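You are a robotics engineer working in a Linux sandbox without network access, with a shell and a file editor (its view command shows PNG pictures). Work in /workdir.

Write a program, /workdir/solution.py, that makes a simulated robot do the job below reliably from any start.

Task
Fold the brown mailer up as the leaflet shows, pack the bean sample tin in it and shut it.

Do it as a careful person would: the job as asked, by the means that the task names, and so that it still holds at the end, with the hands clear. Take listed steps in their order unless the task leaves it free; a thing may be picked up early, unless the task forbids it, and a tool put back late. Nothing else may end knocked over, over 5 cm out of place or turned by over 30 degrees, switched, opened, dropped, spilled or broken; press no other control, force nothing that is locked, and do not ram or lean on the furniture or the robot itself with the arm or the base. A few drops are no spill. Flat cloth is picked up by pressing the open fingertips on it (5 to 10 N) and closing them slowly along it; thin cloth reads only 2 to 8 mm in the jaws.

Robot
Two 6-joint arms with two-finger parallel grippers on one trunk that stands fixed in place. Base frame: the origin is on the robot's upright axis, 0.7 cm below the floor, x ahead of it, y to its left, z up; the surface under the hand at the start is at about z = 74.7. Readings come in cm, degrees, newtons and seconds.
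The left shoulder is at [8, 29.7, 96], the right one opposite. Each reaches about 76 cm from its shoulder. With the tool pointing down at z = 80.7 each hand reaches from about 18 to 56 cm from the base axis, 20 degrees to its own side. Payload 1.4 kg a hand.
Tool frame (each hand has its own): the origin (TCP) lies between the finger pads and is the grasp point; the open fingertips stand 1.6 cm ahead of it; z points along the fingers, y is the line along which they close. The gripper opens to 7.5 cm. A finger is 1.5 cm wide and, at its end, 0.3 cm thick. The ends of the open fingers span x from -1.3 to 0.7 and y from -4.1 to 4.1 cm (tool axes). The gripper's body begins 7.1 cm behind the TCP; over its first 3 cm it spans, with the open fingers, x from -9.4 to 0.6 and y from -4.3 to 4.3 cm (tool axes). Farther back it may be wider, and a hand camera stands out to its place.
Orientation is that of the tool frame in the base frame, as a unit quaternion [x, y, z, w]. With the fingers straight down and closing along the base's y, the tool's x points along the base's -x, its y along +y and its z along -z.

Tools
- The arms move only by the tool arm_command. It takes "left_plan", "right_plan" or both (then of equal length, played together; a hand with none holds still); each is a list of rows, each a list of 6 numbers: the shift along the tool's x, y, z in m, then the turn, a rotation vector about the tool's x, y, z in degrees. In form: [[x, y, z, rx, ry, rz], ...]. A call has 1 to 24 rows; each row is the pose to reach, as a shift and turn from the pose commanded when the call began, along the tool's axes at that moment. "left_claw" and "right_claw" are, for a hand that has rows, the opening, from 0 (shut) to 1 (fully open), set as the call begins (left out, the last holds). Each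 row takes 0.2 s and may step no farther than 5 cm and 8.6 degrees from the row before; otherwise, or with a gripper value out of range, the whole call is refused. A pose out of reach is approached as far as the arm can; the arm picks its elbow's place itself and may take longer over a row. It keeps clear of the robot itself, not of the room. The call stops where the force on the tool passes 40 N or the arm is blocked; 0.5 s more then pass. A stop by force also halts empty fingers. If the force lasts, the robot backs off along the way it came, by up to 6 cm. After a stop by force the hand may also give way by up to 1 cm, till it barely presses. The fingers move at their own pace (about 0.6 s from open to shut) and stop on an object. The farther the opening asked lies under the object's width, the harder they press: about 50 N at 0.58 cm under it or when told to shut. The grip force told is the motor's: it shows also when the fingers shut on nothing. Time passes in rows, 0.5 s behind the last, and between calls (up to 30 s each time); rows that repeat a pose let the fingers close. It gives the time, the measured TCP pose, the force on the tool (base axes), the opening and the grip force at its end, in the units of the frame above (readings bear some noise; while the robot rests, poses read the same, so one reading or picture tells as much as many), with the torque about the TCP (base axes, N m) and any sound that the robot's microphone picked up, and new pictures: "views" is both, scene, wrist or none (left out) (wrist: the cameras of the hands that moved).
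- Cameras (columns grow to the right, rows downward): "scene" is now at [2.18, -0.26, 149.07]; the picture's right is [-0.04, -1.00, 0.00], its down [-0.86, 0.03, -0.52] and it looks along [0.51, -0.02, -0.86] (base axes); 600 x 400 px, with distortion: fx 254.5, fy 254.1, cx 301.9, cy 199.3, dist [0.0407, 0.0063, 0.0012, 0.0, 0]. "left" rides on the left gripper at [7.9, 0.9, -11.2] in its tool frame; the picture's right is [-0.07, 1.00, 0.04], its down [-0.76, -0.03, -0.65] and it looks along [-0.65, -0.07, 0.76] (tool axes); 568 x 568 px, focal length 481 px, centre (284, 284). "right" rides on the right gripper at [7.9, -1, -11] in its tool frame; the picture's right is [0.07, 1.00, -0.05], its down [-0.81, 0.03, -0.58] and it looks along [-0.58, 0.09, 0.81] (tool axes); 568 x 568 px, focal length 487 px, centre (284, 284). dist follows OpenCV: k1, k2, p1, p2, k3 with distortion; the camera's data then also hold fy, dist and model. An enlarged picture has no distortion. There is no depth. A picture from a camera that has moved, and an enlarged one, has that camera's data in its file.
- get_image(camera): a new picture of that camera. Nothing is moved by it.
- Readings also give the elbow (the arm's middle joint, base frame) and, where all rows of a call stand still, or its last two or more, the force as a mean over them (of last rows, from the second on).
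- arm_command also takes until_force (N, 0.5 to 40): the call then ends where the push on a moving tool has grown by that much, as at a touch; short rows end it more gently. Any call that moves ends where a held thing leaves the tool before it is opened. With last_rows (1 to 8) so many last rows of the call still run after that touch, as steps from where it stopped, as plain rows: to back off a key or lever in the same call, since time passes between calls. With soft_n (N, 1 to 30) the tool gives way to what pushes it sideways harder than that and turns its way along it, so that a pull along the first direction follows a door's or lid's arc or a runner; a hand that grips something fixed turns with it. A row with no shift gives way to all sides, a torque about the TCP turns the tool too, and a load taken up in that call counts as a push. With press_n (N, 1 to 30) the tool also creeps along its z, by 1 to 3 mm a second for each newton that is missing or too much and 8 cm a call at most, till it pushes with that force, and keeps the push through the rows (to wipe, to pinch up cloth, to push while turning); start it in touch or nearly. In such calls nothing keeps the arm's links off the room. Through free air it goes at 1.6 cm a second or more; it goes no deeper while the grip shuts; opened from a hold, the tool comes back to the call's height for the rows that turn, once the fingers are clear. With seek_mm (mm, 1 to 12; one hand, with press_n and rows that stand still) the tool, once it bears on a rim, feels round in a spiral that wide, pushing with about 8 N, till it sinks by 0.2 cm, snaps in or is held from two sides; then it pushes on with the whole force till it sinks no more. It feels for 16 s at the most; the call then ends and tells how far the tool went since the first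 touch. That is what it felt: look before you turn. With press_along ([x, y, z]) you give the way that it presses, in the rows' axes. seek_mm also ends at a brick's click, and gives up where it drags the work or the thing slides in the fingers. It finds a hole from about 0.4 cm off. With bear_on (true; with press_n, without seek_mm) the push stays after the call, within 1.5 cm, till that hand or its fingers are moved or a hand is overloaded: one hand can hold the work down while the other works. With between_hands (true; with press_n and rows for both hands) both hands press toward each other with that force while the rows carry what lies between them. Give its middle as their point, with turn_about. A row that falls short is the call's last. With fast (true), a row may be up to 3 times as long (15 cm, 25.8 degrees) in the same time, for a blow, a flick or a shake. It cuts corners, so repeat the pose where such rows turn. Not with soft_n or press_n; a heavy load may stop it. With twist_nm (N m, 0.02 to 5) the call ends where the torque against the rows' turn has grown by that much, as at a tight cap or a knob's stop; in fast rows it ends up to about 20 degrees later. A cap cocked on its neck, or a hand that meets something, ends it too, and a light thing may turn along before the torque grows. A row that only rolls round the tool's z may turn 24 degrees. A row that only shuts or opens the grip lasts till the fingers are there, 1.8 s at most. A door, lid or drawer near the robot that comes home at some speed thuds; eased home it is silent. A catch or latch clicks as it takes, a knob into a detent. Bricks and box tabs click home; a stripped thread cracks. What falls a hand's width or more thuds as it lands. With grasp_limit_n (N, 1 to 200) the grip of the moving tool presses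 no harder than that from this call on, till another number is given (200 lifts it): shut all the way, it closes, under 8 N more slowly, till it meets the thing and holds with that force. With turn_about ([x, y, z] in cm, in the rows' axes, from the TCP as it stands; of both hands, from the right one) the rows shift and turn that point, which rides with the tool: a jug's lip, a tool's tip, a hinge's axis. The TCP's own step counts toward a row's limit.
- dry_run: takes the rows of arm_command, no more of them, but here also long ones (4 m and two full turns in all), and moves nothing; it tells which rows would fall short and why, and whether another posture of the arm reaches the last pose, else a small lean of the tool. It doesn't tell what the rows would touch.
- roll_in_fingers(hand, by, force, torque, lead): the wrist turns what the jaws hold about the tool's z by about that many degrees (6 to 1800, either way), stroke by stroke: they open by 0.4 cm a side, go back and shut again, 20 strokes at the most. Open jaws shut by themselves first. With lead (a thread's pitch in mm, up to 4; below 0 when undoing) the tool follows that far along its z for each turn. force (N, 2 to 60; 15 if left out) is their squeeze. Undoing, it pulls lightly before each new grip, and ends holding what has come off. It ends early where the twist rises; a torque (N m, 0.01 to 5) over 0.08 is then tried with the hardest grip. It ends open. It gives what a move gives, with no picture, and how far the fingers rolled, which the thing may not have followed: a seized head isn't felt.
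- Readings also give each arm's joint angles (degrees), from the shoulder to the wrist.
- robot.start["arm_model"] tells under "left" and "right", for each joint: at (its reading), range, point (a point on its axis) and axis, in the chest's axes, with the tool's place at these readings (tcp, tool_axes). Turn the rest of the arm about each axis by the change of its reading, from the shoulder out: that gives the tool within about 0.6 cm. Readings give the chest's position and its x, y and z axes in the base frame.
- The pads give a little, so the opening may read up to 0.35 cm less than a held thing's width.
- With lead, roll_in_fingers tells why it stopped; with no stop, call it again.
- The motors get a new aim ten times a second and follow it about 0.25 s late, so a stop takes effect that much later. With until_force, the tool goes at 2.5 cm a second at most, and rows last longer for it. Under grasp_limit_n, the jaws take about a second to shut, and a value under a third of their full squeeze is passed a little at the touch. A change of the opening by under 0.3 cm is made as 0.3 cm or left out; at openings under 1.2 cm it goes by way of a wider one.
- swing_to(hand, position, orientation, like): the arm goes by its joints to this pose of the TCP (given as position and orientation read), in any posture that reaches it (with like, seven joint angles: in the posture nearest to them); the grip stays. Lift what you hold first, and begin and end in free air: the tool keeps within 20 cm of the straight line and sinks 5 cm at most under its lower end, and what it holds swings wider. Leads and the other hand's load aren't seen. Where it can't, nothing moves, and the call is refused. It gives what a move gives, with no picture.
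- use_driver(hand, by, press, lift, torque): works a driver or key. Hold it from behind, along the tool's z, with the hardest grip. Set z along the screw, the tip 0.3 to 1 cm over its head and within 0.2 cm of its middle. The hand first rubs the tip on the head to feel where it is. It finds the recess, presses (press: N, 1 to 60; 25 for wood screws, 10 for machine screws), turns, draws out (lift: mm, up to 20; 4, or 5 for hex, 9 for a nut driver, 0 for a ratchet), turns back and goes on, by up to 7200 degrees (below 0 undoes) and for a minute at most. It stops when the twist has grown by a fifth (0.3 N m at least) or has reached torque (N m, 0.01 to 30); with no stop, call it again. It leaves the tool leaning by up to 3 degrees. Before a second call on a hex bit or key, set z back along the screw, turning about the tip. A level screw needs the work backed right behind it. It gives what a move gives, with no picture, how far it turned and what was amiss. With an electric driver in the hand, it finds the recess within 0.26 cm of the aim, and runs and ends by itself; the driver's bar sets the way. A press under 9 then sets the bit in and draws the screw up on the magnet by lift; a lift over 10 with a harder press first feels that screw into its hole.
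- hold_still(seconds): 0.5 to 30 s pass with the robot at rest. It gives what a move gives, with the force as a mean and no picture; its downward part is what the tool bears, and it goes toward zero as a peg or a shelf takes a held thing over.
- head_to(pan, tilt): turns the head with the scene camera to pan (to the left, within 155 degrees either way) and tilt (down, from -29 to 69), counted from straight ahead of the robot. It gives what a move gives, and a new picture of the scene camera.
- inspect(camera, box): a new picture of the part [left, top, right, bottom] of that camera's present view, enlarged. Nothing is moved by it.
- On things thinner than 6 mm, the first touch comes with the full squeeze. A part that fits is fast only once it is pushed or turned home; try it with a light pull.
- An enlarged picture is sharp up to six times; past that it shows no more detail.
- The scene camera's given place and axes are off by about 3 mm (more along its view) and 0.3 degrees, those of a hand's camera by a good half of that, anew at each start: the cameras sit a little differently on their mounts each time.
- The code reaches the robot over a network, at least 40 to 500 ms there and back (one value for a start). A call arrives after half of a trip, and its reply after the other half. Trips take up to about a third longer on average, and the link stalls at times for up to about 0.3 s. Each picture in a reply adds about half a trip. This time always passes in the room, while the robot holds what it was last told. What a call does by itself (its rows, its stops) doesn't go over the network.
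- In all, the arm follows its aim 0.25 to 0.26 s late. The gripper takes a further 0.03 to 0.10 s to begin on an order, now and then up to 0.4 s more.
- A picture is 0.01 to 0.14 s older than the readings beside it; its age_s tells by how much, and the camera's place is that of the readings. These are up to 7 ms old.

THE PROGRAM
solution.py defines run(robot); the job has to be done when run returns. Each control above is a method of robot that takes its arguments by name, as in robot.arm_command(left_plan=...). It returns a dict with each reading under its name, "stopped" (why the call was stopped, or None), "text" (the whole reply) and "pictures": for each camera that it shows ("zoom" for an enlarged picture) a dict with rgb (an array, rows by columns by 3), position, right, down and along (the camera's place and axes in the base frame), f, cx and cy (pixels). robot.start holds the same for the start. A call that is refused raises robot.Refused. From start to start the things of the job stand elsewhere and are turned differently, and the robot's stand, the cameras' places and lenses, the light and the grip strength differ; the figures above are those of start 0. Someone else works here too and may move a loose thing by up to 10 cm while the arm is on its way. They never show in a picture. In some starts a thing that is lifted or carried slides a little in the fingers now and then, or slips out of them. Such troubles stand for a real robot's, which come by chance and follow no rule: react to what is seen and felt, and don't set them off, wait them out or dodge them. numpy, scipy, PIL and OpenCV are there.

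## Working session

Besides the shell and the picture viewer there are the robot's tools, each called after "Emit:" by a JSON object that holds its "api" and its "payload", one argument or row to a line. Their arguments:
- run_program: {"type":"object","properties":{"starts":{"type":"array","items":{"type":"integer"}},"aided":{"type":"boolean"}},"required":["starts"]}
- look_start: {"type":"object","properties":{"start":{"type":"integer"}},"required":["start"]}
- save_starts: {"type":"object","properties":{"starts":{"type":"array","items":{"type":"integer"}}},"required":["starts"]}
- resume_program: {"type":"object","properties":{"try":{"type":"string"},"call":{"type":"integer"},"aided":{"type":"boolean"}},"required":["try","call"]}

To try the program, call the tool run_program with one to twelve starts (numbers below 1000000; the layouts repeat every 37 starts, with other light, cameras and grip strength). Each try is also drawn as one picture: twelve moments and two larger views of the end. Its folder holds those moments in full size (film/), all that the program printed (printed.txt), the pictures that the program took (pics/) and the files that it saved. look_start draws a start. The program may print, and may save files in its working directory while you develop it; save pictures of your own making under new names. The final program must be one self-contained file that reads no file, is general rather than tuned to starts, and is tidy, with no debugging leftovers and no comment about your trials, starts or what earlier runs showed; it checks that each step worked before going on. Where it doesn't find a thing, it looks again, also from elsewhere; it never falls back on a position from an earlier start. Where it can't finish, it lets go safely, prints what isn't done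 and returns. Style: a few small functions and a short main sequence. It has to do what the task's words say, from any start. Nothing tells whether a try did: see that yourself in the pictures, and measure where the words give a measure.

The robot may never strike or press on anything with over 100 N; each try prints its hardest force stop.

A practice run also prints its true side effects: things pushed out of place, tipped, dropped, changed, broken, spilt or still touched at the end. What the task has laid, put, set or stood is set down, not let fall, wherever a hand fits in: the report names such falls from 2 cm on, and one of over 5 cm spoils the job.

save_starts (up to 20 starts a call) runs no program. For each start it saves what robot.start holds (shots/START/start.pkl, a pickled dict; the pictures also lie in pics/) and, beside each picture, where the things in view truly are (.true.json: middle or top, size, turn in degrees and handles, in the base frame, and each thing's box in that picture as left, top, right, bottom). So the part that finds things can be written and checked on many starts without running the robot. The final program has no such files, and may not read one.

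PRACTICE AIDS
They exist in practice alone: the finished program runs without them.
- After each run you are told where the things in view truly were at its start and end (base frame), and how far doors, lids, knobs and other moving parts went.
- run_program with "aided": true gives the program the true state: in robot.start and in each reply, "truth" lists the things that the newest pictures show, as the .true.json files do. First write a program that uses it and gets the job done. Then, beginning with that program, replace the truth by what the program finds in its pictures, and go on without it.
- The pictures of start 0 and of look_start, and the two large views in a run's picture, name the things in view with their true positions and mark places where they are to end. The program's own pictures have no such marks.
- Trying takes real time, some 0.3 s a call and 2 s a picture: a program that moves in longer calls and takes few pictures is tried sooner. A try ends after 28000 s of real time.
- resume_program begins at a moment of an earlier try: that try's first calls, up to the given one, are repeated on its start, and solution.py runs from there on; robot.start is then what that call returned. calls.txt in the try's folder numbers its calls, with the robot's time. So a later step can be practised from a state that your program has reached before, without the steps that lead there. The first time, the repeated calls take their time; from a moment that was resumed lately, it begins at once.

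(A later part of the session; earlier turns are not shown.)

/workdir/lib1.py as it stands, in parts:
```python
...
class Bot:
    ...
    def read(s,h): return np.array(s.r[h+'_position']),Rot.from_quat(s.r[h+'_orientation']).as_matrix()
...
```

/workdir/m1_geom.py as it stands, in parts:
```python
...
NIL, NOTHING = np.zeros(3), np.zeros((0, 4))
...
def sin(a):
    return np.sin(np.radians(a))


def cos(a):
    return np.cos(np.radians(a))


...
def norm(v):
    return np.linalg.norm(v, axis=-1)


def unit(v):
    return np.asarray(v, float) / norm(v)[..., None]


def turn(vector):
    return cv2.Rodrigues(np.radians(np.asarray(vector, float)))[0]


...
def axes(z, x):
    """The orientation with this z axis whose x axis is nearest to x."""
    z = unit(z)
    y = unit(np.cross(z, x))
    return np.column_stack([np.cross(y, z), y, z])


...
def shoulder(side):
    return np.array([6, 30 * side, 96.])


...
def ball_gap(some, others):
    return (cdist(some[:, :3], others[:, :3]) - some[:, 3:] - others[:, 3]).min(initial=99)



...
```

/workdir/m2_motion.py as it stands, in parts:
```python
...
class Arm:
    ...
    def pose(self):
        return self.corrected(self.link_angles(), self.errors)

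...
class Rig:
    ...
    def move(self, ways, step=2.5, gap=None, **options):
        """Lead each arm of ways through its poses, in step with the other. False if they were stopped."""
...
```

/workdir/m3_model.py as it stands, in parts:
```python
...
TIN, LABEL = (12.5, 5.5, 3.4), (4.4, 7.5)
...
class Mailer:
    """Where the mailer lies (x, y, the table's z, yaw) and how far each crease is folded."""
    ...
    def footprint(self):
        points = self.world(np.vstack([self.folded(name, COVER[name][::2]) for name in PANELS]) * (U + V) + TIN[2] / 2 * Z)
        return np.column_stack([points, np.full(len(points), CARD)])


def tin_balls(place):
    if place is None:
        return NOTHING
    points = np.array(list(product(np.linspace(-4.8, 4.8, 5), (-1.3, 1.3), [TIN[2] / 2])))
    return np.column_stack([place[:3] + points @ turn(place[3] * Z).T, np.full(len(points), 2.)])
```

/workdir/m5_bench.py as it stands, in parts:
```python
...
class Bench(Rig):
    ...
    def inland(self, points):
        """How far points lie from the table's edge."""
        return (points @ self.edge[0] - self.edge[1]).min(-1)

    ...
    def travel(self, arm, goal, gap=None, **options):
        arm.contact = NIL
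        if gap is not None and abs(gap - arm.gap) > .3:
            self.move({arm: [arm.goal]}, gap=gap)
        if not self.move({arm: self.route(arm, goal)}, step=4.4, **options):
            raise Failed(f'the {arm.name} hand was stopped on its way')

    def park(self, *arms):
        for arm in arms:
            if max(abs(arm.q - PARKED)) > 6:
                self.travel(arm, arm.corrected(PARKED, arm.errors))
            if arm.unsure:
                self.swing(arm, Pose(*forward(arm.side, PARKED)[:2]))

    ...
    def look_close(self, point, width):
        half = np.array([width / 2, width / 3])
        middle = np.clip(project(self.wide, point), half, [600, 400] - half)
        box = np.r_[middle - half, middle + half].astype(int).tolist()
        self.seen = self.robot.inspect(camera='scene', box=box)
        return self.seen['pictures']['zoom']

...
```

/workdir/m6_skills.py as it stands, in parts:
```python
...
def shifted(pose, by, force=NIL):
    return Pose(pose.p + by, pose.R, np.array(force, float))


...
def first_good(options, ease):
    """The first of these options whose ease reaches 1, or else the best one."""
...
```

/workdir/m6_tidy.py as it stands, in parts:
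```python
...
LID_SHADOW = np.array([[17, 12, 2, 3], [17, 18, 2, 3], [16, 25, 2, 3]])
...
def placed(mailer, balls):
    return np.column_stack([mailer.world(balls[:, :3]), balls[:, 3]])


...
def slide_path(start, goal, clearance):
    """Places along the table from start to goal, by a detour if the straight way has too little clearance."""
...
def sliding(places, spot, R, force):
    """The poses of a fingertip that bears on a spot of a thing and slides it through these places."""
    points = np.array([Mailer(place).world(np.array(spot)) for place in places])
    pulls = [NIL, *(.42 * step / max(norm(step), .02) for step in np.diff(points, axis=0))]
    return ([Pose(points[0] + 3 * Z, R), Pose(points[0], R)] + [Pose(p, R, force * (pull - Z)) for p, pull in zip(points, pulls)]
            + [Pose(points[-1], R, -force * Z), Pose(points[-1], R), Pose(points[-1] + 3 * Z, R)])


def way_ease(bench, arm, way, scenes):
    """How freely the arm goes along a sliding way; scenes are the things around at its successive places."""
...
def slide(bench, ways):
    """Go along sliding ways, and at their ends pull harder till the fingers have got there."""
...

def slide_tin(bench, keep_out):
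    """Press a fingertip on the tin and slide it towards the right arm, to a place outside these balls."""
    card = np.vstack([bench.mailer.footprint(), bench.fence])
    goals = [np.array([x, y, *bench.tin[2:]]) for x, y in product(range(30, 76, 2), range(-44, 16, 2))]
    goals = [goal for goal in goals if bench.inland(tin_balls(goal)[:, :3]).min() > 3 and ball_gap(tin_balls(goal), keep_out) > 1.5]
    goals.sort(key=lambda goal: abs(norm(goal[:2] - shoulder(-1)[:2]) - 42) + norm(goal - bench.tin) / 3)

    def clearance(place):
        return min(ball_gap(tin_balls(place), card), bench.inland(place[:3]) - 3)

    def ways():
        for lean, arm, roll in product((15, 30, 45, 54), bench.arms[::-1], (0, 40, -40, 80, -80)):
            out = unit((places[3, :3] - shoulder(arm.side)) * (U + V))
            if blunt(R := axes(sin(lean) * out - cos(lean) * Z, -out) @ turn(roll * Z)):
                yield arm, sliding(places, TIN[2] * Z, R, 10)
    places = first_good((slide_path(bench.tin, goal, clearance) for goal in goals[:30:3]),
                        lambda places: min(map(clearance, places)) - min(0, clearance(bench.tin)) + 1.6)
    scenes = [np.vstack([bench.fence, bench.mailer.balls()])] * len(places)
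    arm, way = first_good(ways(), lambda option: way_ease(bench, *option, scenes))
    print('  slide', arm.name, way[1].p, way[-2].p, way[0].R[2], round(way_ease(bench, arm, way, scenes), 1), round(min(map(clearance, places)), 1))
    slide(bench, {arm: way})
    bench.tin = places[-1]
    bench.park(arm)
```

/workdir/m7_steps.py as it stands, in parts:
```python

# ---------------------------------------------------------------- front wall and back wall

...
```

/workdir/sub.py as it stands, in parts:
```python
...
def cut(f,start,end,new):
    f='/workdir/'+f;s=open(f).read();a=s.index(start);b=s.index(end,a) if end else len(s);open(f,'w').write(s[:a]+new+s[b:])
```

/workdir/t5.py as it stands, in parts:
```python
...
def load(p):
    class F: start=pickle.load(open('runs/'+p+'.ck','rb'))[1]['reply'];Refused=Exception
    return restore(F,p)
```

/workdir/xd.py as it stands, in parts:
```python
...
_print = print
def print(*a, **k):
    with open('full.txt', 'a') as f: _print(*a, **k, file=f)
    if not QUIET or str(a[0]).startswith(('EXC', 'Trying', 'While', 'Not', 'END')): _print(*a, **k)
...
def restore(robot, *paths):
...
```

```bash
cd /workdir && cat dl.py t5.py; cat > a1.py <<'E'
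import pickle,glob,numpy as np
np.set_printoptions(precision=1,suppress=True,linewidth=200)
L=[]
for f in glob.glob('runs/09[78]*/log.pkl'):
    for e in pickle.load(open(f,'rb')): L.append((f,)+tuple(e))
for lo,hi in ((0,25),(25,30),(30,35),(35,40),(40,45),(45,50),(50,60),(60,70),(70,90),(90,140)):
    S=[np.linalg.norm(np.array(e[6])+e[5]) for e in L if lo<=e[3][2]<hi]
    st=sum(not e[2] for e in L if lo<=e[3][2]<hi)
    if S: print(lo,hi,len(S),st,np.percentile(S,[50,90,100]))
for f in ('098_start10','098_start1'):
  for e in [e for e in L if f+'/' in e[0] and e[3][2]<45][:9]: print(e[1],e[2],e[3],e[4],e[5],e[6],e[8])
E
python a1.py; for s in 1 2 9 10 11 12 16 19; do python - <<E
import json,glob
T=json.load(open(glob.glob('shots/$s/pics/*scene*.true.json')[0]))
T=T if isinstance(T,list) else T.get('things',T)
print($s,[(t['name'][:10],t['centre'],t['yaw']) for t in T if t['name'] in('brown mailer','bean sample tin')])
E
done
```

```text
import glob,time,pickle,os,sys
os.chdir('/workdir')
for f in sorted(glob.glob('m[1-9]_*.py')): exec(compile(open(f).read(),f,'exec'))
np.set_printoptions(precision=2,suppress=True,linewidth=200)
START=pickle.load(open('shots/0/start.pkl','rb'))
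class Fake: start=START
exec(open('/workdir/dl.py').read())
src=open('xd.py').read()
exec(src[src.index('class Count'):src.index('def short')]);exec(src[src.index('def restore'):src.index('def run(')])
def load(p):
    class F: start=pickle.load(open('runs/'+p+'.ck','rb'))[1]['reply'];Refused=Exception
    return restore(F,p)
0 25 11 0 [5.8 7.5 8.3]
25 30 6 0 [ 4.3  9.7 11. ]
30 35 3 0 [11.9 13.  13.3]
35 40 20 2 [ 4.6 12.1 15.1]
40 45 68 2 [ 5.2 12.6 15.3]
45 50 115 0 [ 7.1 12.8 14.7]
50 60 248 0 [ 5.7 12.2 13.6]
60 70 157 2 [ 7.8 11.  12.6]
70 90 538 26 [ 6.9  9.5 14.1]
90 140 3573 1 [ 3.8  7.  24.7]
-1 True [27.1 80.4 25.9 15.6 94.9 44.8] [27.2 82.7 24.2 15.3 96.1 45.8] [0. 0. 0.] [-6.8, -4.6, 1.9] [0.1 0.3 0.5]
-1 True [26.8 84.4 27.6 11.9 94.8 45.1] [26.5 91.5 29.6 27.  95.8 42.6] [  0.   0. -10.] [-3.5, -1.1, 11.4] [-0.1  0.1 -0.7]
-1 False [23.2 78.2 41.3 10.9 93.7 42.3] [ 7.8 58.1 92.1 -4.6 84.7 31.2] [ -2.4  -3.5 -10. ] [-3.1, -1.9, -0.2] [ 6.7 18.3 -3.9]
-1 True [ 3.7 55.4 44.1 32.4 94.  32.2] [ 3.8 56.7 43.  30.7 95.2 33.5] [0. 0. 0.] [-14.4, -0.6, -2.9] [  0.8 -28.6  11. ]
-1 True [26.8 81.4 24.3 16.8 94.9 44.6] [27.2 82.6 24.4 15.2 96.1 45.8] [0. 0. 0.] [-6.8, -3.9, 2.8] [ 0.1 -0.1 -0. ]
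-1 True [26.7 84.3 27.  13.8 94.6 45.1] [26.8 91.4 29.8 27.  95.9 42.6] [  0.   0. -10.] [2.9, 1.6, 13.3] [-0.3 -0.2 -0.8]
-1 False [22.9 78.1 41.6 11.3 93.9 42.1] [ 7.8 58.  92.1 -4.6 84.7 31.2] [ -2.4  -3.4 -10. ] [-6.5, -4.5, 3.7] [ 6.7 17.8 -4.1]
-1 True [ 3.7 56.5 41.8 33.8 94.2 32.6] [ 3.8 57.  42.4 31.  95.2 33.7] [0. 0. 0.] [-13.6, -2.0, -3.6] [  0.9 -28.5  11.1]
-1 True [27.1 81.7 22.8 17.8 95.  45. ] [27.3 82.9 23.7 15.5 96.1 45.8] [0. 0. 0.] [-0.9, -1.0, 2.5] [0.  0.3 0.4]
1 [('brown mail', [41.1, 19.9, 73.4], -22.0), ('bean sampl', [69.8, 0.4, 75.0], -65.0)]
2 [('brown mail', [27.5, 22.9, 74.2], -75.0), ('bean sampl', [63.4, 22.1, 75.8], 79.0)]
9 [('brown mail', [30.9, 15.1, 73.2], -64.0), ('bean sampl', [65.7, 2.9, 74.8], 35.0)]
10 [('brown mail', [43.0, 7.8, 73.7], -48.0), ('bean sampl', [70.7, 3.5, 75.3], 148.0)]
11 [('brown mail', [29.8, 6.3, 74.2], -39.0), ('bean sampl', [62.7, 9.0, 75.8], 149.0)]
12 [('brown mail', [44.6, 0.9, 73.5], -33.0), ('bean sampl', [73.0, -34.0, 75.0], -172.0)]
16 [('brown mail', [29.7, 18.2, 74.1], -30.0), ('bean sampl', [66.8, 13.7, 75.7], 26.0)]
19 [('brown mail', [32.3, 12.7, 74.6], -45.0), ('bean sampl', [65.0, 18.4, 76.1], 39.0)]
```

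```bash
cd /workdir && sed -i 's/l\[:130\]/l[:300]/' xd.py && cat > x7.py <<'E'
def main(robot):
    b=restore(robot,'098_start1/c49','098_start10/c52');L,R=b.arms
    def tin():
        b.look_close(b.tin[:3]+3*Z,102)
        return [(t['centre'],t['yaw'],t['tilt']) for t in b.seen['truth'] if 'tin' in t['name']]
    arm=R;lean=54;roll=-40
    places=np.linspace(b.tin,b.tin+[-1,-5,0,0],11)
    out = unit((places[3, :3] - shoulder(arm.side)) * (U + V))
    Rr=max((axes(sin(lean) * out - cos(lean) * Z, -out) @ turn(r * Z) for r in (40,-40)),key=lambda R:R[2,1])
    way=sliding(places,TIN[2]*Z,Rr,10)
    b.travel(arm,way[0],0)
    b.move({arm:way[1:3]},1.)
    _print(arm.pose().p,b.reply['right_ft_force'],tin())
    for w in way[3:9]:
        ok=b.move({arm:[w]},1.)
        _print(ok,w.p,arm.pose().p,arm.q,b.reply['right_ft_force'],tin())
        if not ok: _print(b.reply['text'][:600]); break
E
./mk x7.py
```

```text
(no output)
```

Emit:
{"api": "resume_program", "payload": {
  "try": "098_start1",
  "call": 49,
  "aided": true
}}

```text
start 1: the program ran to its end; ended at 127 s after 18 calls; force stops 0; side effects: roast tin is still touched; picture: runs/099_start1/film.png
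truly, at the start (base frame, cm): brown mailer middle [41.1, 19.9, 73.4], turned -22.0 degrees; bean sample tin middle [69.8, 0.4, 75.0], turned -65.0 degrees; brown mailer inside top [41.3, 20.3, 73.6], turned -22.0 degrees; brown mailer left outer wall middle [28.2, 25.2, 73.4], turned to 0.0 degrees (shut 90.0, open 0.0); brown mailer left wall top middle [25.0, 26.5, 73.4], turned to 0.0 degrees (shut 90.0, open 0.0); brown mailer left front ear middle [25.0, 16.1, 73.4], turned to -0.0 degrees (shut 90.0, open 0.0); brown mailer left back ear middle [32.3, 34.0, 73.4], turned to 0.0 degrees (shut 90.0, open 0.0); brown mailer left inner wall middle [21.8, 27.8, 73.4], turned to 0.0 degrees (shut 90.0, open 0.0); brown mailer front wall middle [37.4, 10.8, 73.4], turned to 0.0 degrees (shut 90.0, open 0.0); brown mailer back wall middle [44.9, 29.0, 73.4], turned to -0.0 degrees (shut 90.0, open 0.0); brown mailer left lid wing middle [37.4, 42.6, 73.4], turned to 0.0 degrees (shut 90.0, open 0.0); brown mailer right front ear middle [49.9, 5.8, 73.4], turned to -0.0 degrees (shut 90.0, open 0.0); brown mailer lid middle [48.5, 37.9, 73.4], turned to -0.0 degrees (shut 90.0, open 0.0); brown mailer right outer wall middle [54.1, 14.6, 73.4], turned to 0.0 degrees (shut 90.0, open 0.0); brown mailer right back ear middle [57.3, 23.7, 73.4], turned to 0.0 degrees (shut 90.0, open 0.0); brown mailer right wall top middle [57.3, 13.2, 73.4], turned to 0.0 degrees (shut 90.0, open 0.0)
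truly, at the end (base frame, cm): brown mailer middle [41.1, 19.9, 73.4], turned -22.0 degrees; bean sample tin middle [69.8, 0.4, 75.0], turned -65.0 degrees; brown mailer inside top [41.3, 20.3, 73.6], turned -22.0 degrees; brown mailer right inner wall middle [60.5, 11.9, 73.4], turned to 0.0 degrees (shut 90.0, open 0.0); brown mailer right wall top middle [57.3, 13.2, 73.4], turned to 0.0 degrees (shut 90.0, open 0.0); brown mailer right front ear middle [49.9, 5.8, 73.4], turned to -0.0 degrees (shut 90.0, open 0.0); brown mailer right outer wall middle [54.1, 14.6, 73.4], turned to 0.0 degrees (shut 90.0, open 0.0); brown mailer right back ear middle [57.3, 23.7, 73.4], turned to 0.0 degrees (shut 90.0, open 0.0); brown mailer front wall middle [37.4, 10.8, 73.4], turned to 0.0 degrees (shut 90.0, open 0.0); brown mailer right lid wing middle [59.7, 33.4, 73.4], turned to 0.0 degrees (shut 90.0, open 0.0); brown mailer left lid wing middle [37.4, 42.6, 73.4], turned to 0.0 degrees (shut 90.0, open 0.0); brown mailer back wall middle [44.9, 29.0, 73.4], turned to -0.0 degrees (shut 90.0, open 0.0); brown mailer left back ear middle [32.3, 34.0, 73.4], turned to 0.0 degrees (shut 90.0, open 0.0)
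truly, parts that move: brown mailer left outer wall turns from 90 (shut) to 0 (open) degrees: 0 at the start, 0 to 0 on the way, 0 at the end; brown mailer left wall top turns from 90 (shut) to 0 (open) degrees: 0 at the start, 0 to 0 on the way, 0 at the end; brown mailer left front ear turns from 90 (shut) to 0 (open) degrees: -0 at the start, -0 to -0 on the way, -0 at the end; brown mailer left back ear turns from 90 (shut) to 0 (open) degrees: 0 at the start, 0 to 0 on the way, 0 at the end; brown mailer left inner wall turns from 90 (shut) to 0 (open) degrees: 0 at the start, 0 to 0 on the way, 0 at the end; brown mailer front wall turns from 90 (shut) to 0 (open) degrees: 0 at the start, 0 to 0 on the way, 0 at the end; brown mailer back wall turns from 90 (shut) to 0 (open) degrees: -0 at the start, -0 to -0 on the way, -0 at the end; brown mailer left lid wing turns from 90 (shut) to 0 (open) degrees: 0 at the start, 0 to 0 on the way, 0 at the end
[70.3  0.8 76.3] [5.6, 1.0, 12.9] [([69.8, 0.4, 75.0], -65.0, 0)]
True [70.   0.4 76.7] [70.7 -2.3 76.3] [20.4 72.2 52.8 -0.4 87.6 38.8] [8.1, 3.2, 7.2] [([69.8, 0.4, 75.0], -65.0, 0)]
True [69.9 -0.1 76.7] [70.4 -2.6 76.3] [20.2 71.3 54.1 -0.2 87.7 38.4] [9.0, 4.4, 8.5] [([69.8, 0.4, 75.0], -65.0, 0)]
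True [69.8 -0.6 76.7] [70.2 -3.  76.4] [20.  70.4 55.8 -0.7 87.6 38.2] [8.8, 4.5, 7.8] [([69.8, 0.4, 75.0], -65.0, 0)]
True [69.7 -1.1 76.7] [70.1 -3.6 76.4] [19.5 69.4 57.7 -1.7 87.5 37.9] [7.2, 4.4, 8.3] [([69.8, 0.4, 75.0], -65.0, 0)]
True [69.6 -1.6 76.7] [70.  -3.9 76.4] [19.3 68.8 59.  -2.3 87.5 37.8] [8.2, 5.0, 8.1] [([69.8, 0.4, 75.0], -65.0, 0)]
True [69.5 -2.1 76.7] [70.  -5.  76.4] [18.4 67.9 60.7 -3.  87.3 37.4] [7.5, 4.0, 8.0] [([69.8, 0.4, 75.0], -65.0, 0)]
END 63s
```

View /workdir/runs/099_start1/film.png

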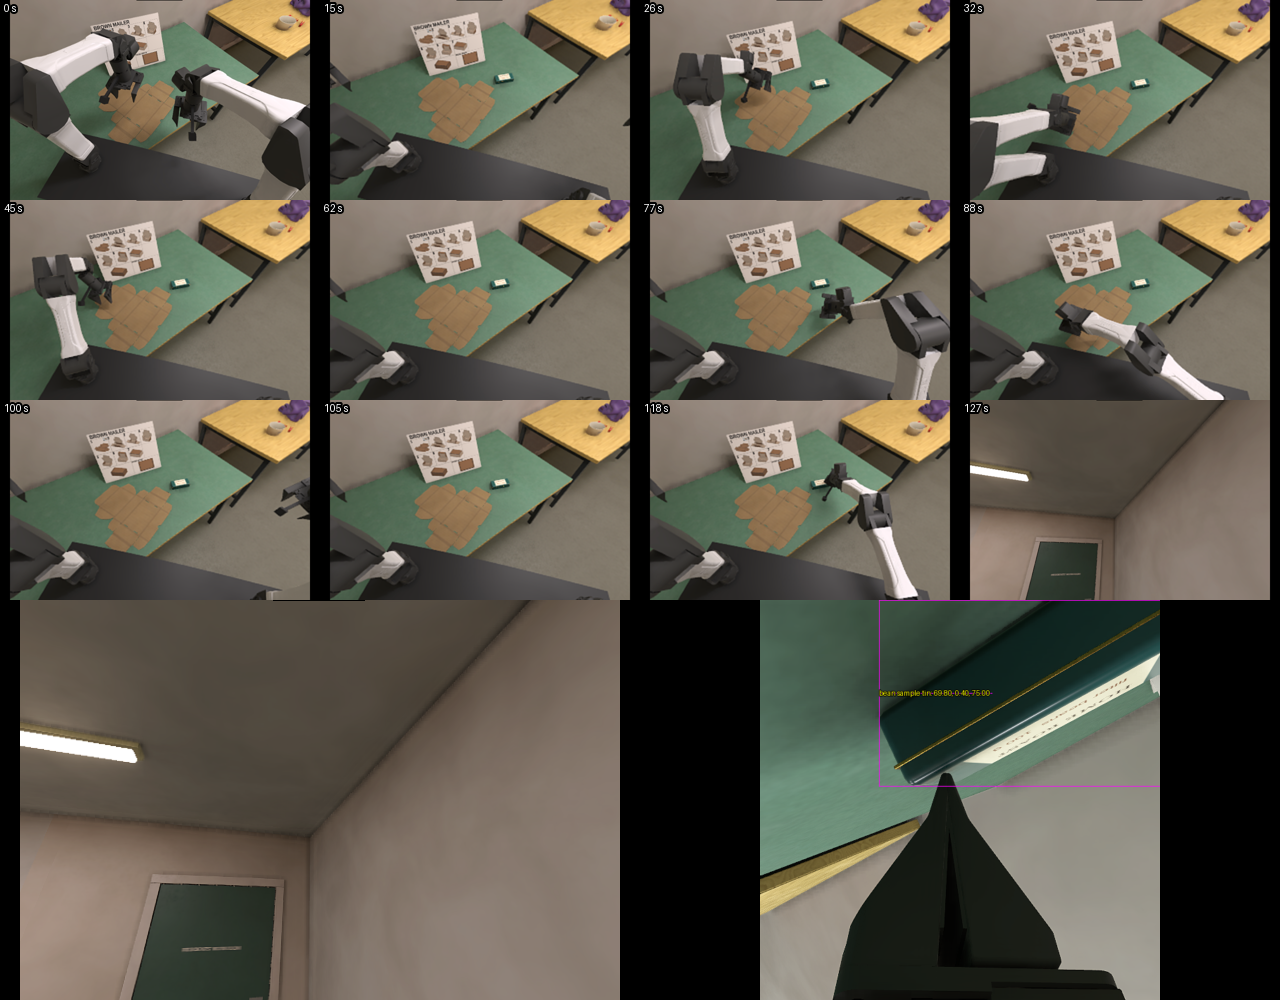

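```bash
cd /workdir && ls runs/099_start1/pics | tail -3; python - <<E
import json,glob,collections
for s in range(20):
  N={}
  for f in glob.glob('shots/%d/pics/*.true.json'%s):
    T=json.load(open(f))
    T=T if isinstance(T,list) else T.get('things',T)
    for t in T:
      if 'mailer' not in t['name']: N[t['name']]=(t.get('centre'),t.get('size'))
  print(s,N)
E
```

```text
085_zoom.png
086_scene.json
086_scene.png
0 {'bean sample tin': ([40.4, -21.3, 76.4], [12.5, 5.5, 3.4])}
1 {'bean sample tin': ([69.8, 0.4, 75.0], [12.5, 5.5, 3.4])}
2 {'bean sample tin': ([63.4, 22.1, 75.8], [12.5, 5.5, 3.4])}
3 {'bean sample tin': ([57.6, -26.7, 76.5], [12.5, 5.5, 3.4])}
4 {'bean sample tin': ([58.4, -18.2, 75.2], [12.5, 5.5, 3.4])}
5 {'bean sample tin': ([61.6, -13.5, 75.2], [12.5, 5.5, 3.4])}
6 {'bean sample tin': ([64.2, -27.4, 74.8], [12.5, 5.5, 3.4])}
7 {'bean sample tin': ([50.2, -12.4, 75.0], [12.5, 5.5, 3.4])}
8 {'bean sample tin': ([55.7, -23.4, 74.9], [12.5, 5.5, 3.4])}
9 {'bean sample tin': ([65.7, 2.9, 74.8], [12.5, 5.5, 3.4])}
10 {'bean sample tin': ([70.7, 3.5, 75.3], [12.5, 5.5, 3.4])}
11 {'bean sample tin': ([62.7, 9.0, 75.8], [12.5, 5.5, 3.4])}
12 {'bean sample tin': ([73.0, -34.0, 75.0], [12.5, 5.5, 3.4])}
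13 {'bean sample tin': ([61.8, -21.2, 75.9], [12.5, 5.5, 3.4])}
14 {'bean sample tin': ([58.8, -2.2, 76.4], [12.5, 5.5, 3.4])}
15 {'bean sample tin': ([52.7, -18.1, 76.4], [12.5, 5.5, 3.4])}
16 {'bean sample tin': ([66.8, 13.7, 75.7], [12.5, 5.5, 3.4])}
17 {'bean sample tin': ([59.6, -8.2, 76.1], [12.5, 5.5, 3.4]), 'leaflet': ([57.4, 48.3, 87.6], [42.0, 19.3, 26.5])}
18 {'bean sample tin': ([54.8, -18.5, 75.4], [12.5, 5.5, 3.4])}
19 {'bean sample tin': ([65.0, 18.4, 76.1], [12.5, 5.5, 3.4])}
```

```bash
cd /workdir && grep '##' runs/098_start3/full.txt | head -3; cat > x7.py <<'E'
def main(robot):
    import glob
    b=restore(robot,*[f[14:-3] for f in glob.glob('/workdir/runs/098_start3/c??.ck')]);L,R=b.arms
    def tin():
        b.look_close(b.tin[:3]+3*Z,102)
        return [np.array([*t['centre'][:2],t['yaw']]) for t in b.seen['truth'] if 'tin' in t['name']][0]
    arm=R;t0=tin();s=1
    for lean,roll,gap in (54,0,0),(45,0,0),(54,20,0),(45,40,0),(30,40,0),(30,80,0),(45,80,0),(58,80,0),(15,0,0),(54,0,2.5),(54,8,2.5):
        places=np.linspace(b.tin,b.tin+[0,1.5*s,0,0],3);s=-s
        out = unit((places[1, :3] - shoulder(arm.side)) * (U + V))
        Rr=axes(sin(lean) * out - cos(lean) * Z, -out) @ turn(roll * Z)
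        way=sliding(places,TIN[2]*Z,Rr,5)
        b.travel(arm,way[0],gap)
        b.move({arm:way[1:3]},1.);p0=arm.pose().p
        b.move({arm:way[3:-3]},1.);p1=arm.pose().p
        b.move({arm:[shifted(arm.pose(),NIL),shifted(arm.pose(),4*Z)]},1.)
        try: t=tin()
        except IndexError: b.park(arm); t=tin()
        _print(lean,roll,gap,p1-p0,t-t0);b.tin[[0,1,3]]+=t-t0;t0=t
E
./mk x7.py
```

```text
## 53 turn the mailer to face the robot 83s
## 74 turn the mailer to face the robot 130s
## 184 raise the front and back wall 306s
```

Emit:
{"api": "resume_program", "payload": {
  "try": "098_start3",
  "call": 53,
  "aided": true
}}

```text
start 3: the program ran to its end; ended at 205 s after 44 calls; force stops 0; side effects: none; picture: runs/100_start3/film.png
truly, at the start (base frame, cm): brown mailer middle [37.5, -1.5, 75.0], turned -86.0 degrees; bean sample tin middle [57.6, -26.7, 76.5], turned -24.0 degrees; brown mailer inside top [37.9, -1.5, 75.1], turned -86.0 degrees; brown mailer right inner wall middle [38.9, -22.4, 75.0], turned to 0.0 degrees (shut 90.0, open 0.0); brown mailer right wall top middle [38.6, -18.9, 75.0], turned to 0.0 degrees (shut 90.0, open 0.0); brown mailer right outer wall middle [38.4, -15.5, 75.0], turned to 0.0 degrees (shut 90.0, open 0.0); brown mailer right front ear middle [28.7, -15.6, 75.0], turned to -0.0 degrees (shut 90.0, open 0.0); brown mailer left front ear middle [26.9, 11.3, 75.0], turned to -0.0 degrees (shut 90.0, open 0.0); brown mailer front wall middle [27.7, -2.2, 75.0], turned to 0.0 degrees (shut 90.0, open 0.0); brown mailer right back ear middle [48.0, -14.3, 75.0], turned to 0.0 degrees (shut 90.0, open 0.0); brown mailer left outer wall middle [36.5, 12.5, 75.0], turned to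 0.0 degrees (shut 90.0, open 0.0); brown mailer left wall top middle [36.3, 15.9, 75.0], turned to 0.0 degrees (shut 90.0, open 0.0); brown mailer left inner wall middle [36.1, 19.4, 75.0], turned to 0.0 degrees (shut 90.0, open 0.0); brown mailer left back ear middle [46.2, 12.6, 75.0], turned to 0.0 degrees (shut 90.0, open 0.0); brown mailer back wall middle [47.3, -0.8, 75.0], turned to -0.0 degrees (shut 90.0, open 0.0); brown mailer right lid wing middle [57.8, -12.2, 75.0], turned to 0.0 degrees (shut 90.0, open 0.0)
truly, at the end (base frame, cm): brown mailer middle [37.5, -1.5, 75.0], turned -86.0 degrees; bean sample tin middle [64.0, -33.5, 76.5], turned -31.0 degrees; brown mailer inside top [37.9, -1.5, 75.1], turned -86.0 degrees; brown mailer right lid wing middle [57.8, -12.2, 75.0], turned to 0.0 degrees (shut 90.0, open 0.0); brown mailer right back ear middle [48.0, -14.3, 75.0], turned to 0.0 degrees (shut 90.0, open 0.0); brown mailer right inner wall middle [38.9, -22.4, 75.0], turned to 0.0 degrees (shut 90.0, open 0.0); brown mailer right wall top middle [38.6, -18.9, 75.0], turned to 0.0 degrees (shut 90.0, open 0.0); brown mailer right outer wall middle [38.4, -15.5, 75.0], turned to 0.0 degrees (shut 90.0, open 0.0); brown mailer lid middle [56.9, -0.2, 75.0], turned to -0.0 degrees (shut 90.0, open 0.0); brown mailer tuck flap middle [66.1, 0.4, 75.0], turned to -0.0 degrees (shut 90.0, open 0.0); brown mailer back wall middle [47.3, -0.8, 75.0], turned to -0.0 degrees (shut 90.0, open 0.0); brown mailer right front ear middle [28.7, -15.6, 75.0], turned to -0.0 degrees (shut 90.0, open 0.0)
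truly, parts that move: brown mailer right inner wall turns from 90 (shut) to 0 (open) degrees: 0 at the start, 0 to 0 on the way, 0 at the end; brown mailer right wall top turns from 90 (shut) to 0 (open) degrees: 0 at the start, 0 to 0 on the way, 0 at the end; brown mailer right outer wall turns from 90 (shut) to 0 (open) degrees: 0 at the start, 0 to 0 on the way, 0 at the end; brown mailer right front ear turns from 90 (shut) to 0 (open) degrees: -0 at the start, -0 to -0 on the way, -0 at the end; brown mailer left front ear turns from 90 (shut) to 0 (open) degrees: -0 at the start, -0 to -0 on the way, -0 at the end; brown mailer front wall turns from 90 (shut) to 0 (open) degrees: 0 at the start, 0 to 0 on the way, 0 at the end; brown mailer right back ear turns from 90 (shut) to 0 (open) degrees: 0 at the start, 0 to 0 on the way, 0 at the end; brown mailer left outer wall turns from 90 (shut) to 0 (open) degrees: 0 at the start, 0 to 0 on the way, 0 at the end
54 0 0 [ 0.1  3.2 -0. ] [0. 0. 0.]
45 0 0 [-0.3 -2.4 -0.2] [ 5.4 -5.3  1. ]
54 20 0 [-0.   3.2  0. ] [0.  0.1 0. ]
45 40 0 [ 0.3 -1.7 -0. ] [ 0.3 -1.7 -1. ]
30 40 0 [0.1 2.  0. ] [ 0.1  1.8 -4. ]
30 80 0 [ 0.2 -1.8 -0. ] [ 0.3 -1.9  0. ]
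45 80 0 [0.1 2.  0. ] [ 0.   1.9 -4. ]
58 80 0 [ 0.2 -2.  -0. ] [ 0.3 -1.7  1. ]
EXC Failed('the right hand finds no free way') [('main', 1977), ('travel', 794), ('route', 788)]
END 103s
```

```bash
cd /workdir
for s in 0 1 2 3 4 10 12 16; do grep -h '^station\|slide ' runs/098_start$s/full.txt | grep -v '##\|Trying' | head -2; done; for s in 5 7 8; do grep -h '^station\|slide ' runs/097_start$s/full.txt | grep -v '##\|Trying'| head -2; done; cat t3.py; cat fake.py
```

```text
station [ 41.    2.   74.8 -90. ] blank [ 40.8  19.5  74.8 -98.5] tin [ 40.4 -21.8  74.8 160.9] edge -7 24
  slide right [ 40.4 -21.8  78.2] [ 46.  -44.   78.2] [-0.3  0.  -1. ] 3.5 10.3
station [ 42.    9.   73.3 -90. ] blank [ 41.5  20.1  73.3 -22. ] tin [ 70.1   0.9  73.3 115.5] edge 48 21
  slide right [70.1  0.9 76.7] [ 66.  -20.   76.7] [-0.6  0.5 -0.6] 1.2 3.0
station [ 41.   10.   74.5 -90. ] blank [ 27.6  22.9  74.5 -75.1] tin [63.4 21.9 74.5 78.2] edge 58 17
  slide right [63.4 21.9 77.9] [ 74.  -10.   77.9] [-0.6  0.5 -0.6] -2.1 0.2
station [ 41.   1.  75. -90.] blank [ 37.4  -1.2  75.  -86.5] tin [ 57.2 -26.3  75.  155.8] edge 30 17
station [ 41.    2.   74.5 -90. ] blank [ 34.6  10.6  74.5 -18.5] tin [ 58.1 -18.2  74.5  91.5] edge 44 12
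  slide right [ 58.1 -18.2  77.9] [ 54.  -28.   77.9] [-0.3  0.  -1. ] 1.3 5.3
station [ 42.    8.   73.7 -90. ] blank [ 42.9   8.1  73.7 -47.8] tin [ 70.5   3.7  73.7 147.9] edge 48 21
  slide right [70.5  3.7 77.1] [ 62.  -20.   77.1] [-0.6  0.5 -0.6] 0.2 -0.1
station [ 41.    2.   73.4 -90. ] blank [ 44.1   1.1  73.4 -33.6] tin [ 72.2 -33.6  73.4   7.9] edge 36 20
  slide right [ 72.2 -33.6  76.8] [ 52.  -24.   76.8] [-0.7  0.  -0.7] 1.5 5.3
station [ 41.    8.   73.9 -90. ] blank [ 29.8  18.1  73.9 -29.9] tin [66.7 13.6 73.9 26.6] edge 59 15
  slide right [66.7 13.6 77.3] [ 72.  -14.   77.3] [-0.6  0.5 -0.6] -0.7 6.6
station [ 41.    2.   73.6 -90. ] blank [ 30.3   8.3  73.6 -46.1] tin [ 61.4 -13.   73.6   4.8] edge 40 12
  slide right [ 61.4 -13.   77. ] [ 56. -26.  77.] [ 0.5  0.1 -0.9] 2.2
station [ 41.   -2.   73.8 -90. ] blank [ 33.1  15.2  73.8 -83.1] tin [ 50.1 -12.4  73.8 118.5] edge 12 13
  slide right [ 50.1 -12.4  77.2] [ 56.  -28.   77.2] [ 0.3  0.1 -1. ] 2.3
station [ 41.    0.   73.4 -90. ] blank [ 32.4   0.6  73.4 -41.6] tin [ 55.8 -23.5  73.4  13. ] edge 36 14
# commanded-pose check of the whole sequence with random arm errors: t3.py seed n ; V=step names to show prints
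exec(open('/workdir/fake.py').read())
import io,contextlib
rng=np.random.default_rng(int(sys.argv[1]))
def pinch(b,arm,pose,t): stroke(b,arm,[pose],gap=.8*t)
def state(b,*a): b.clicks+=1
for it in range(int(sys.argv[2])):
    pl=(rng.choice([39,41,43][it%4==0:]),[11,-8,7,0][it%4],rng.uniform(73.2,75),rng.uniform(-95,-85))
    b=fresh(pl);L,R=b.arms
    for a in b.arms: a.errors=USUAL_ERRORS+ERROR_SPREAD*rng.normal(size=24)*np.r_[.25,.3,.35,.7,.7,.7,np.ones(18)]
    H,A=(L,R) if pl[1]>0 else (R,L);FIRST=int((sys.argv+[0])[3])
    if FIRST: b.mailer.folds.update({n:90 for n in NAMES if n not in ['base']+family('lid')})
    print('==',np.array(pl))
    def sag(b): b.mailer.folds['back']=55
    side=lambda a,o:[(pinch_front,o),(fold_ear,a,'back'),(sag,),(fold_ear,a,'front')]
    def roll(b,a): crease_top(b,a);roll_side(b,a);squeeze_side(b,a);let_go(b)
    for f,*a in [(lift_ear,),(lift_front,),(crease_back,),(raise_back,),*side(R,L),(raise_side,R),(let_go,),*side(L,R),(hold_ears,L),(lean_lid,),(roll,R),(pinch_side,R),(raise_side,L),(roll,L),(fold_wing,R),(fold_wing,L),(hold_ridge,H),(fold_tuck,A),(lower_lid,A),(tuck_in,A),(let_go,),(press_lid,H)][FIRST:]:
        o=io.StringIO();WARN.clear();IGNORE.clear()
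        IGNORE.update({'lift_front':['left front ear'],'raise_back':family('lid'),'fold_ear':[a and '%s %s ear'%(a[0].name,a[-1])]}.get(f.__name__,PANELS))
        with contextlib.redirect_stdout(o):
            try:
                f(b,*a)
                b.park(*[x for x in b.arms if x is not b.holder])
                if b.holder and not b.held: let_go(b);b.park(*b.arms)
            except (Failed,AttributeError) as e: WARN['',str(e)]=(0,0);b.holder=b.grip=b.held=None;[fmove(b,{x:[x.corrected(PARKED,x.errors)]}) for x in b.arms]
        w=' '.join('%s %s@%s'%(k[1],*v) for k,v in WARN.items())
        if f.__name__ in os.environ.get('V',''): w+=re.sub(r'\s+',' ',o.getvalue()).replace('0.','.').replace('. ',' ').replace(', ',',')
        if w: print(f.__name__,a[0].name[0] if a else '',w)
# offline kinematic check: python3 fake.py  (exec it, then call trial(fn, place, folds))
exec(open('/workdir/dl.py').read())
np.set_printoptions(precision=1)
WARN={};STEP=['']
def note(b,tag='',arm=None): 
    if VERB: print(tag,end=' | ')
VERB=False
def trace(*a): pass
def fmove(self,ways,step=2.5,gap=None,**o):
    n=max(map(len,ways.values()));w=[]
    for a in ways:
        if gap is not None:a.gap=gap
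    P={a:[ways[a][min(k,len(ways[a])-1)] for k in range(n)] if a in ways else [a.goal]*n for a in self.arms}
    C={a:a.commands(P[a]) if a in ways else [a.command]*n for a in self.arms}
    g=min(min(ball_gap(self.left.balls(l),self.right.balls(r)) for l,r in zip(X[self.left],X[self.right])) for X in (P,C))
    import traceback
    at=[(f.name,f.lineno) for f in traceback.extract_stack() if f.filename.startswith(('m7','m8','m9'))][-1:]
    def warn(k,v,lim):
        if v<lim:
            k=(STEP[0],k);WARN[k]=min(WARN.get(k,(9,)),(round(float(v),1),at[0][1] if at else 0))
    warn('ARMS',g,1.2)
    for a in ways:
        k,(q,m)=min(enumerate(inverse(a.side,*c[:2]) for c in C[a]),key=lambda t:t[1][1])
        warn('LIM'+a.name[0]+(str(1+np.argmin(np.minimum(q-JOINT_LOW,JOINT_HIGH-q))) if q[2]>40 else 'far'),m,4)
        warn('MOUNT',mount_gap(np.vstack([a.balls(c) for c in C[a]]))+1.5,1.3)
        B=np.vstack([a.balls(c) for c in P[a]]);B=B[B[:,3]>1]
        warn('TABLE',(B[:,2]-B[:,3]).min()-self.mailer.place[2],.3)
        for nm in PANELS:
            M=self.mailer.balls([nm])
            if len(M) and nm not in IGNORE and not (a is self.holder and nm=='front'): warn(a.name[0]+':'+nm,(cdist(B[:,:3],M[:,:3])-B[:,3:]-.15).min(),0)
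    for a in ways:
        a.goal=P[a][-1];a.command=C[a][-1];a.q=a.angles_for(a.goal)[0];a.read=Pose(*forward(a.side,a.q)[:2])
    return True
Rig.move=fmove;IGNORE=set()
Arm.link_angles=lambda s:s.q
def fresh(place,folds={}):
    b=Bench(Fake);b.mailer=Mailer(place);b.mailer.folds.update(folds);b.edge=((turn(30*Z)@U)[:,None],10)
    for a in b.arms: fmove(b,{a:[a.corrected(PARKED,a.errors)]},gap=0)
    return b

def pry(bench,arm,edge,top):
    out=PANELS[edge.panel].out;reach(bench,arm,shifted(prying(bench.mailer,edge,0),1.8*out+3*Z))
    stroke(bench,arm,[prying(bench.mailer,edge,a,3) for a in range(0,top+8,5)]);withdraw(bench,arm,3*out);bench.mailer.folds[edge.panel]=settled(top+2);return top+2
```

```bash
cd /workdir && mkdir -p old/c13 && cp m[1-9]_*.py xd.py old/c13/ && cat sub.py && cat > e.py <<'E'
from sub import *
cut('m6_tidy.py','def slide_tin(','# ------------------------------------------------','''def slide_tin(bench, keep_out):
    """Press a fingertip on the tin and slide it towards the right arm and out of these balls, as far as one arm can."""
    card, shadow = np.vstack([bench.mailer.footprint(), bench.fence]), placed(Mailer(bench.station), LID_SHADOW)

    def cost(goal):
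        balls, distance = tin_balls(goal), norm(goal[:2] - shoulder(-1)[:2])
        lacks = [2.5 - bench.inland(balls[:, :3]).min(), 1.5 - ball_gap(balls, keep_out), distance - 68, -ball_gap(balls, shadow) / 5]
        return 20 * np.clip(lacks, 0, None).sum() + abs(distance - 42) + norm(goal - bench.tin) / 3

    def clearance(place):
        return min(ball_gap(tin_balls(place), card), bench.inland(place[:3]) - 3)

    def ways():
        for count, lean, arm, roll in product((11, 8, 6, 4), (15, 30, 45, 58), bench.arms[::-1], (80, -80, 55, -55)):
            out = unit((places[count // 3, :3] - shoulder(arm.side)) * (U + V))
            yield arm, sliding(places[:count], TIN[2] * Z, axes(sin(lean) * out - cos(lean) * Z, -out) @ turn(roll * Z), 6)
    goals = sorted((np.array([x, y, *bench.tin[2:]]) for x, y in product(range(30, 76, 2), range(-44, 6, 2))), key=cost)
    places = first_good((slide_path(bench.tin, goal, clearance) for goal in goals[:12:2]),
                        lambda places: min(map(clearance, places)) - min(0, clearance(bench.tin)) + 1.6)
    scenes = [np.vstack([bench.fence, bench.mailer.balls()])] * len(places)
    arm, way = first_good(ways(), lambda option: way_ease(bench, *option, scenes))
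    print('  slide', arm.name, way[1].p, way[-2].p, way[0].R[2], round(way_ease(bench, arm, way, scenes), 1), round(min(map(clearance, places)), 1))
    slide(bench, {arm: way})
    bench.tin[:2] = way[-1].p[:2]
    bench.park(arm)


''') if 0 else None
s=open('m6_tidy.py').read()
print(s[-200:])
E
python e.py; head -5 m7_steps.py
```

```text
def sub(f,a,b):
    s=open('/workdir/'+f).read();assert s.count(a)==1,(f,a,s.count(a));open('/workdir/'+f,'w').write(s.replace(a,b))
def cut(f,start,end,new):
    f='/workdir/'+f;s=open(f).read();a=s.index(start);b=s.index(end,a) if end else len(s);open(f,'w').write(s[:a]+new+s[b:])
name, way[1].p, way[-2].p, way[0].R[2], round(way_ease(bench, arm, way, scenes), 1), round(min(map(clearance, places)), 1))
    slide(bench, {arm: way})
    bench.tin = places[-1]
    bench.park(arm)



# ---------------------------------------------------------------- front wall and back wall

def settled(angle):
```

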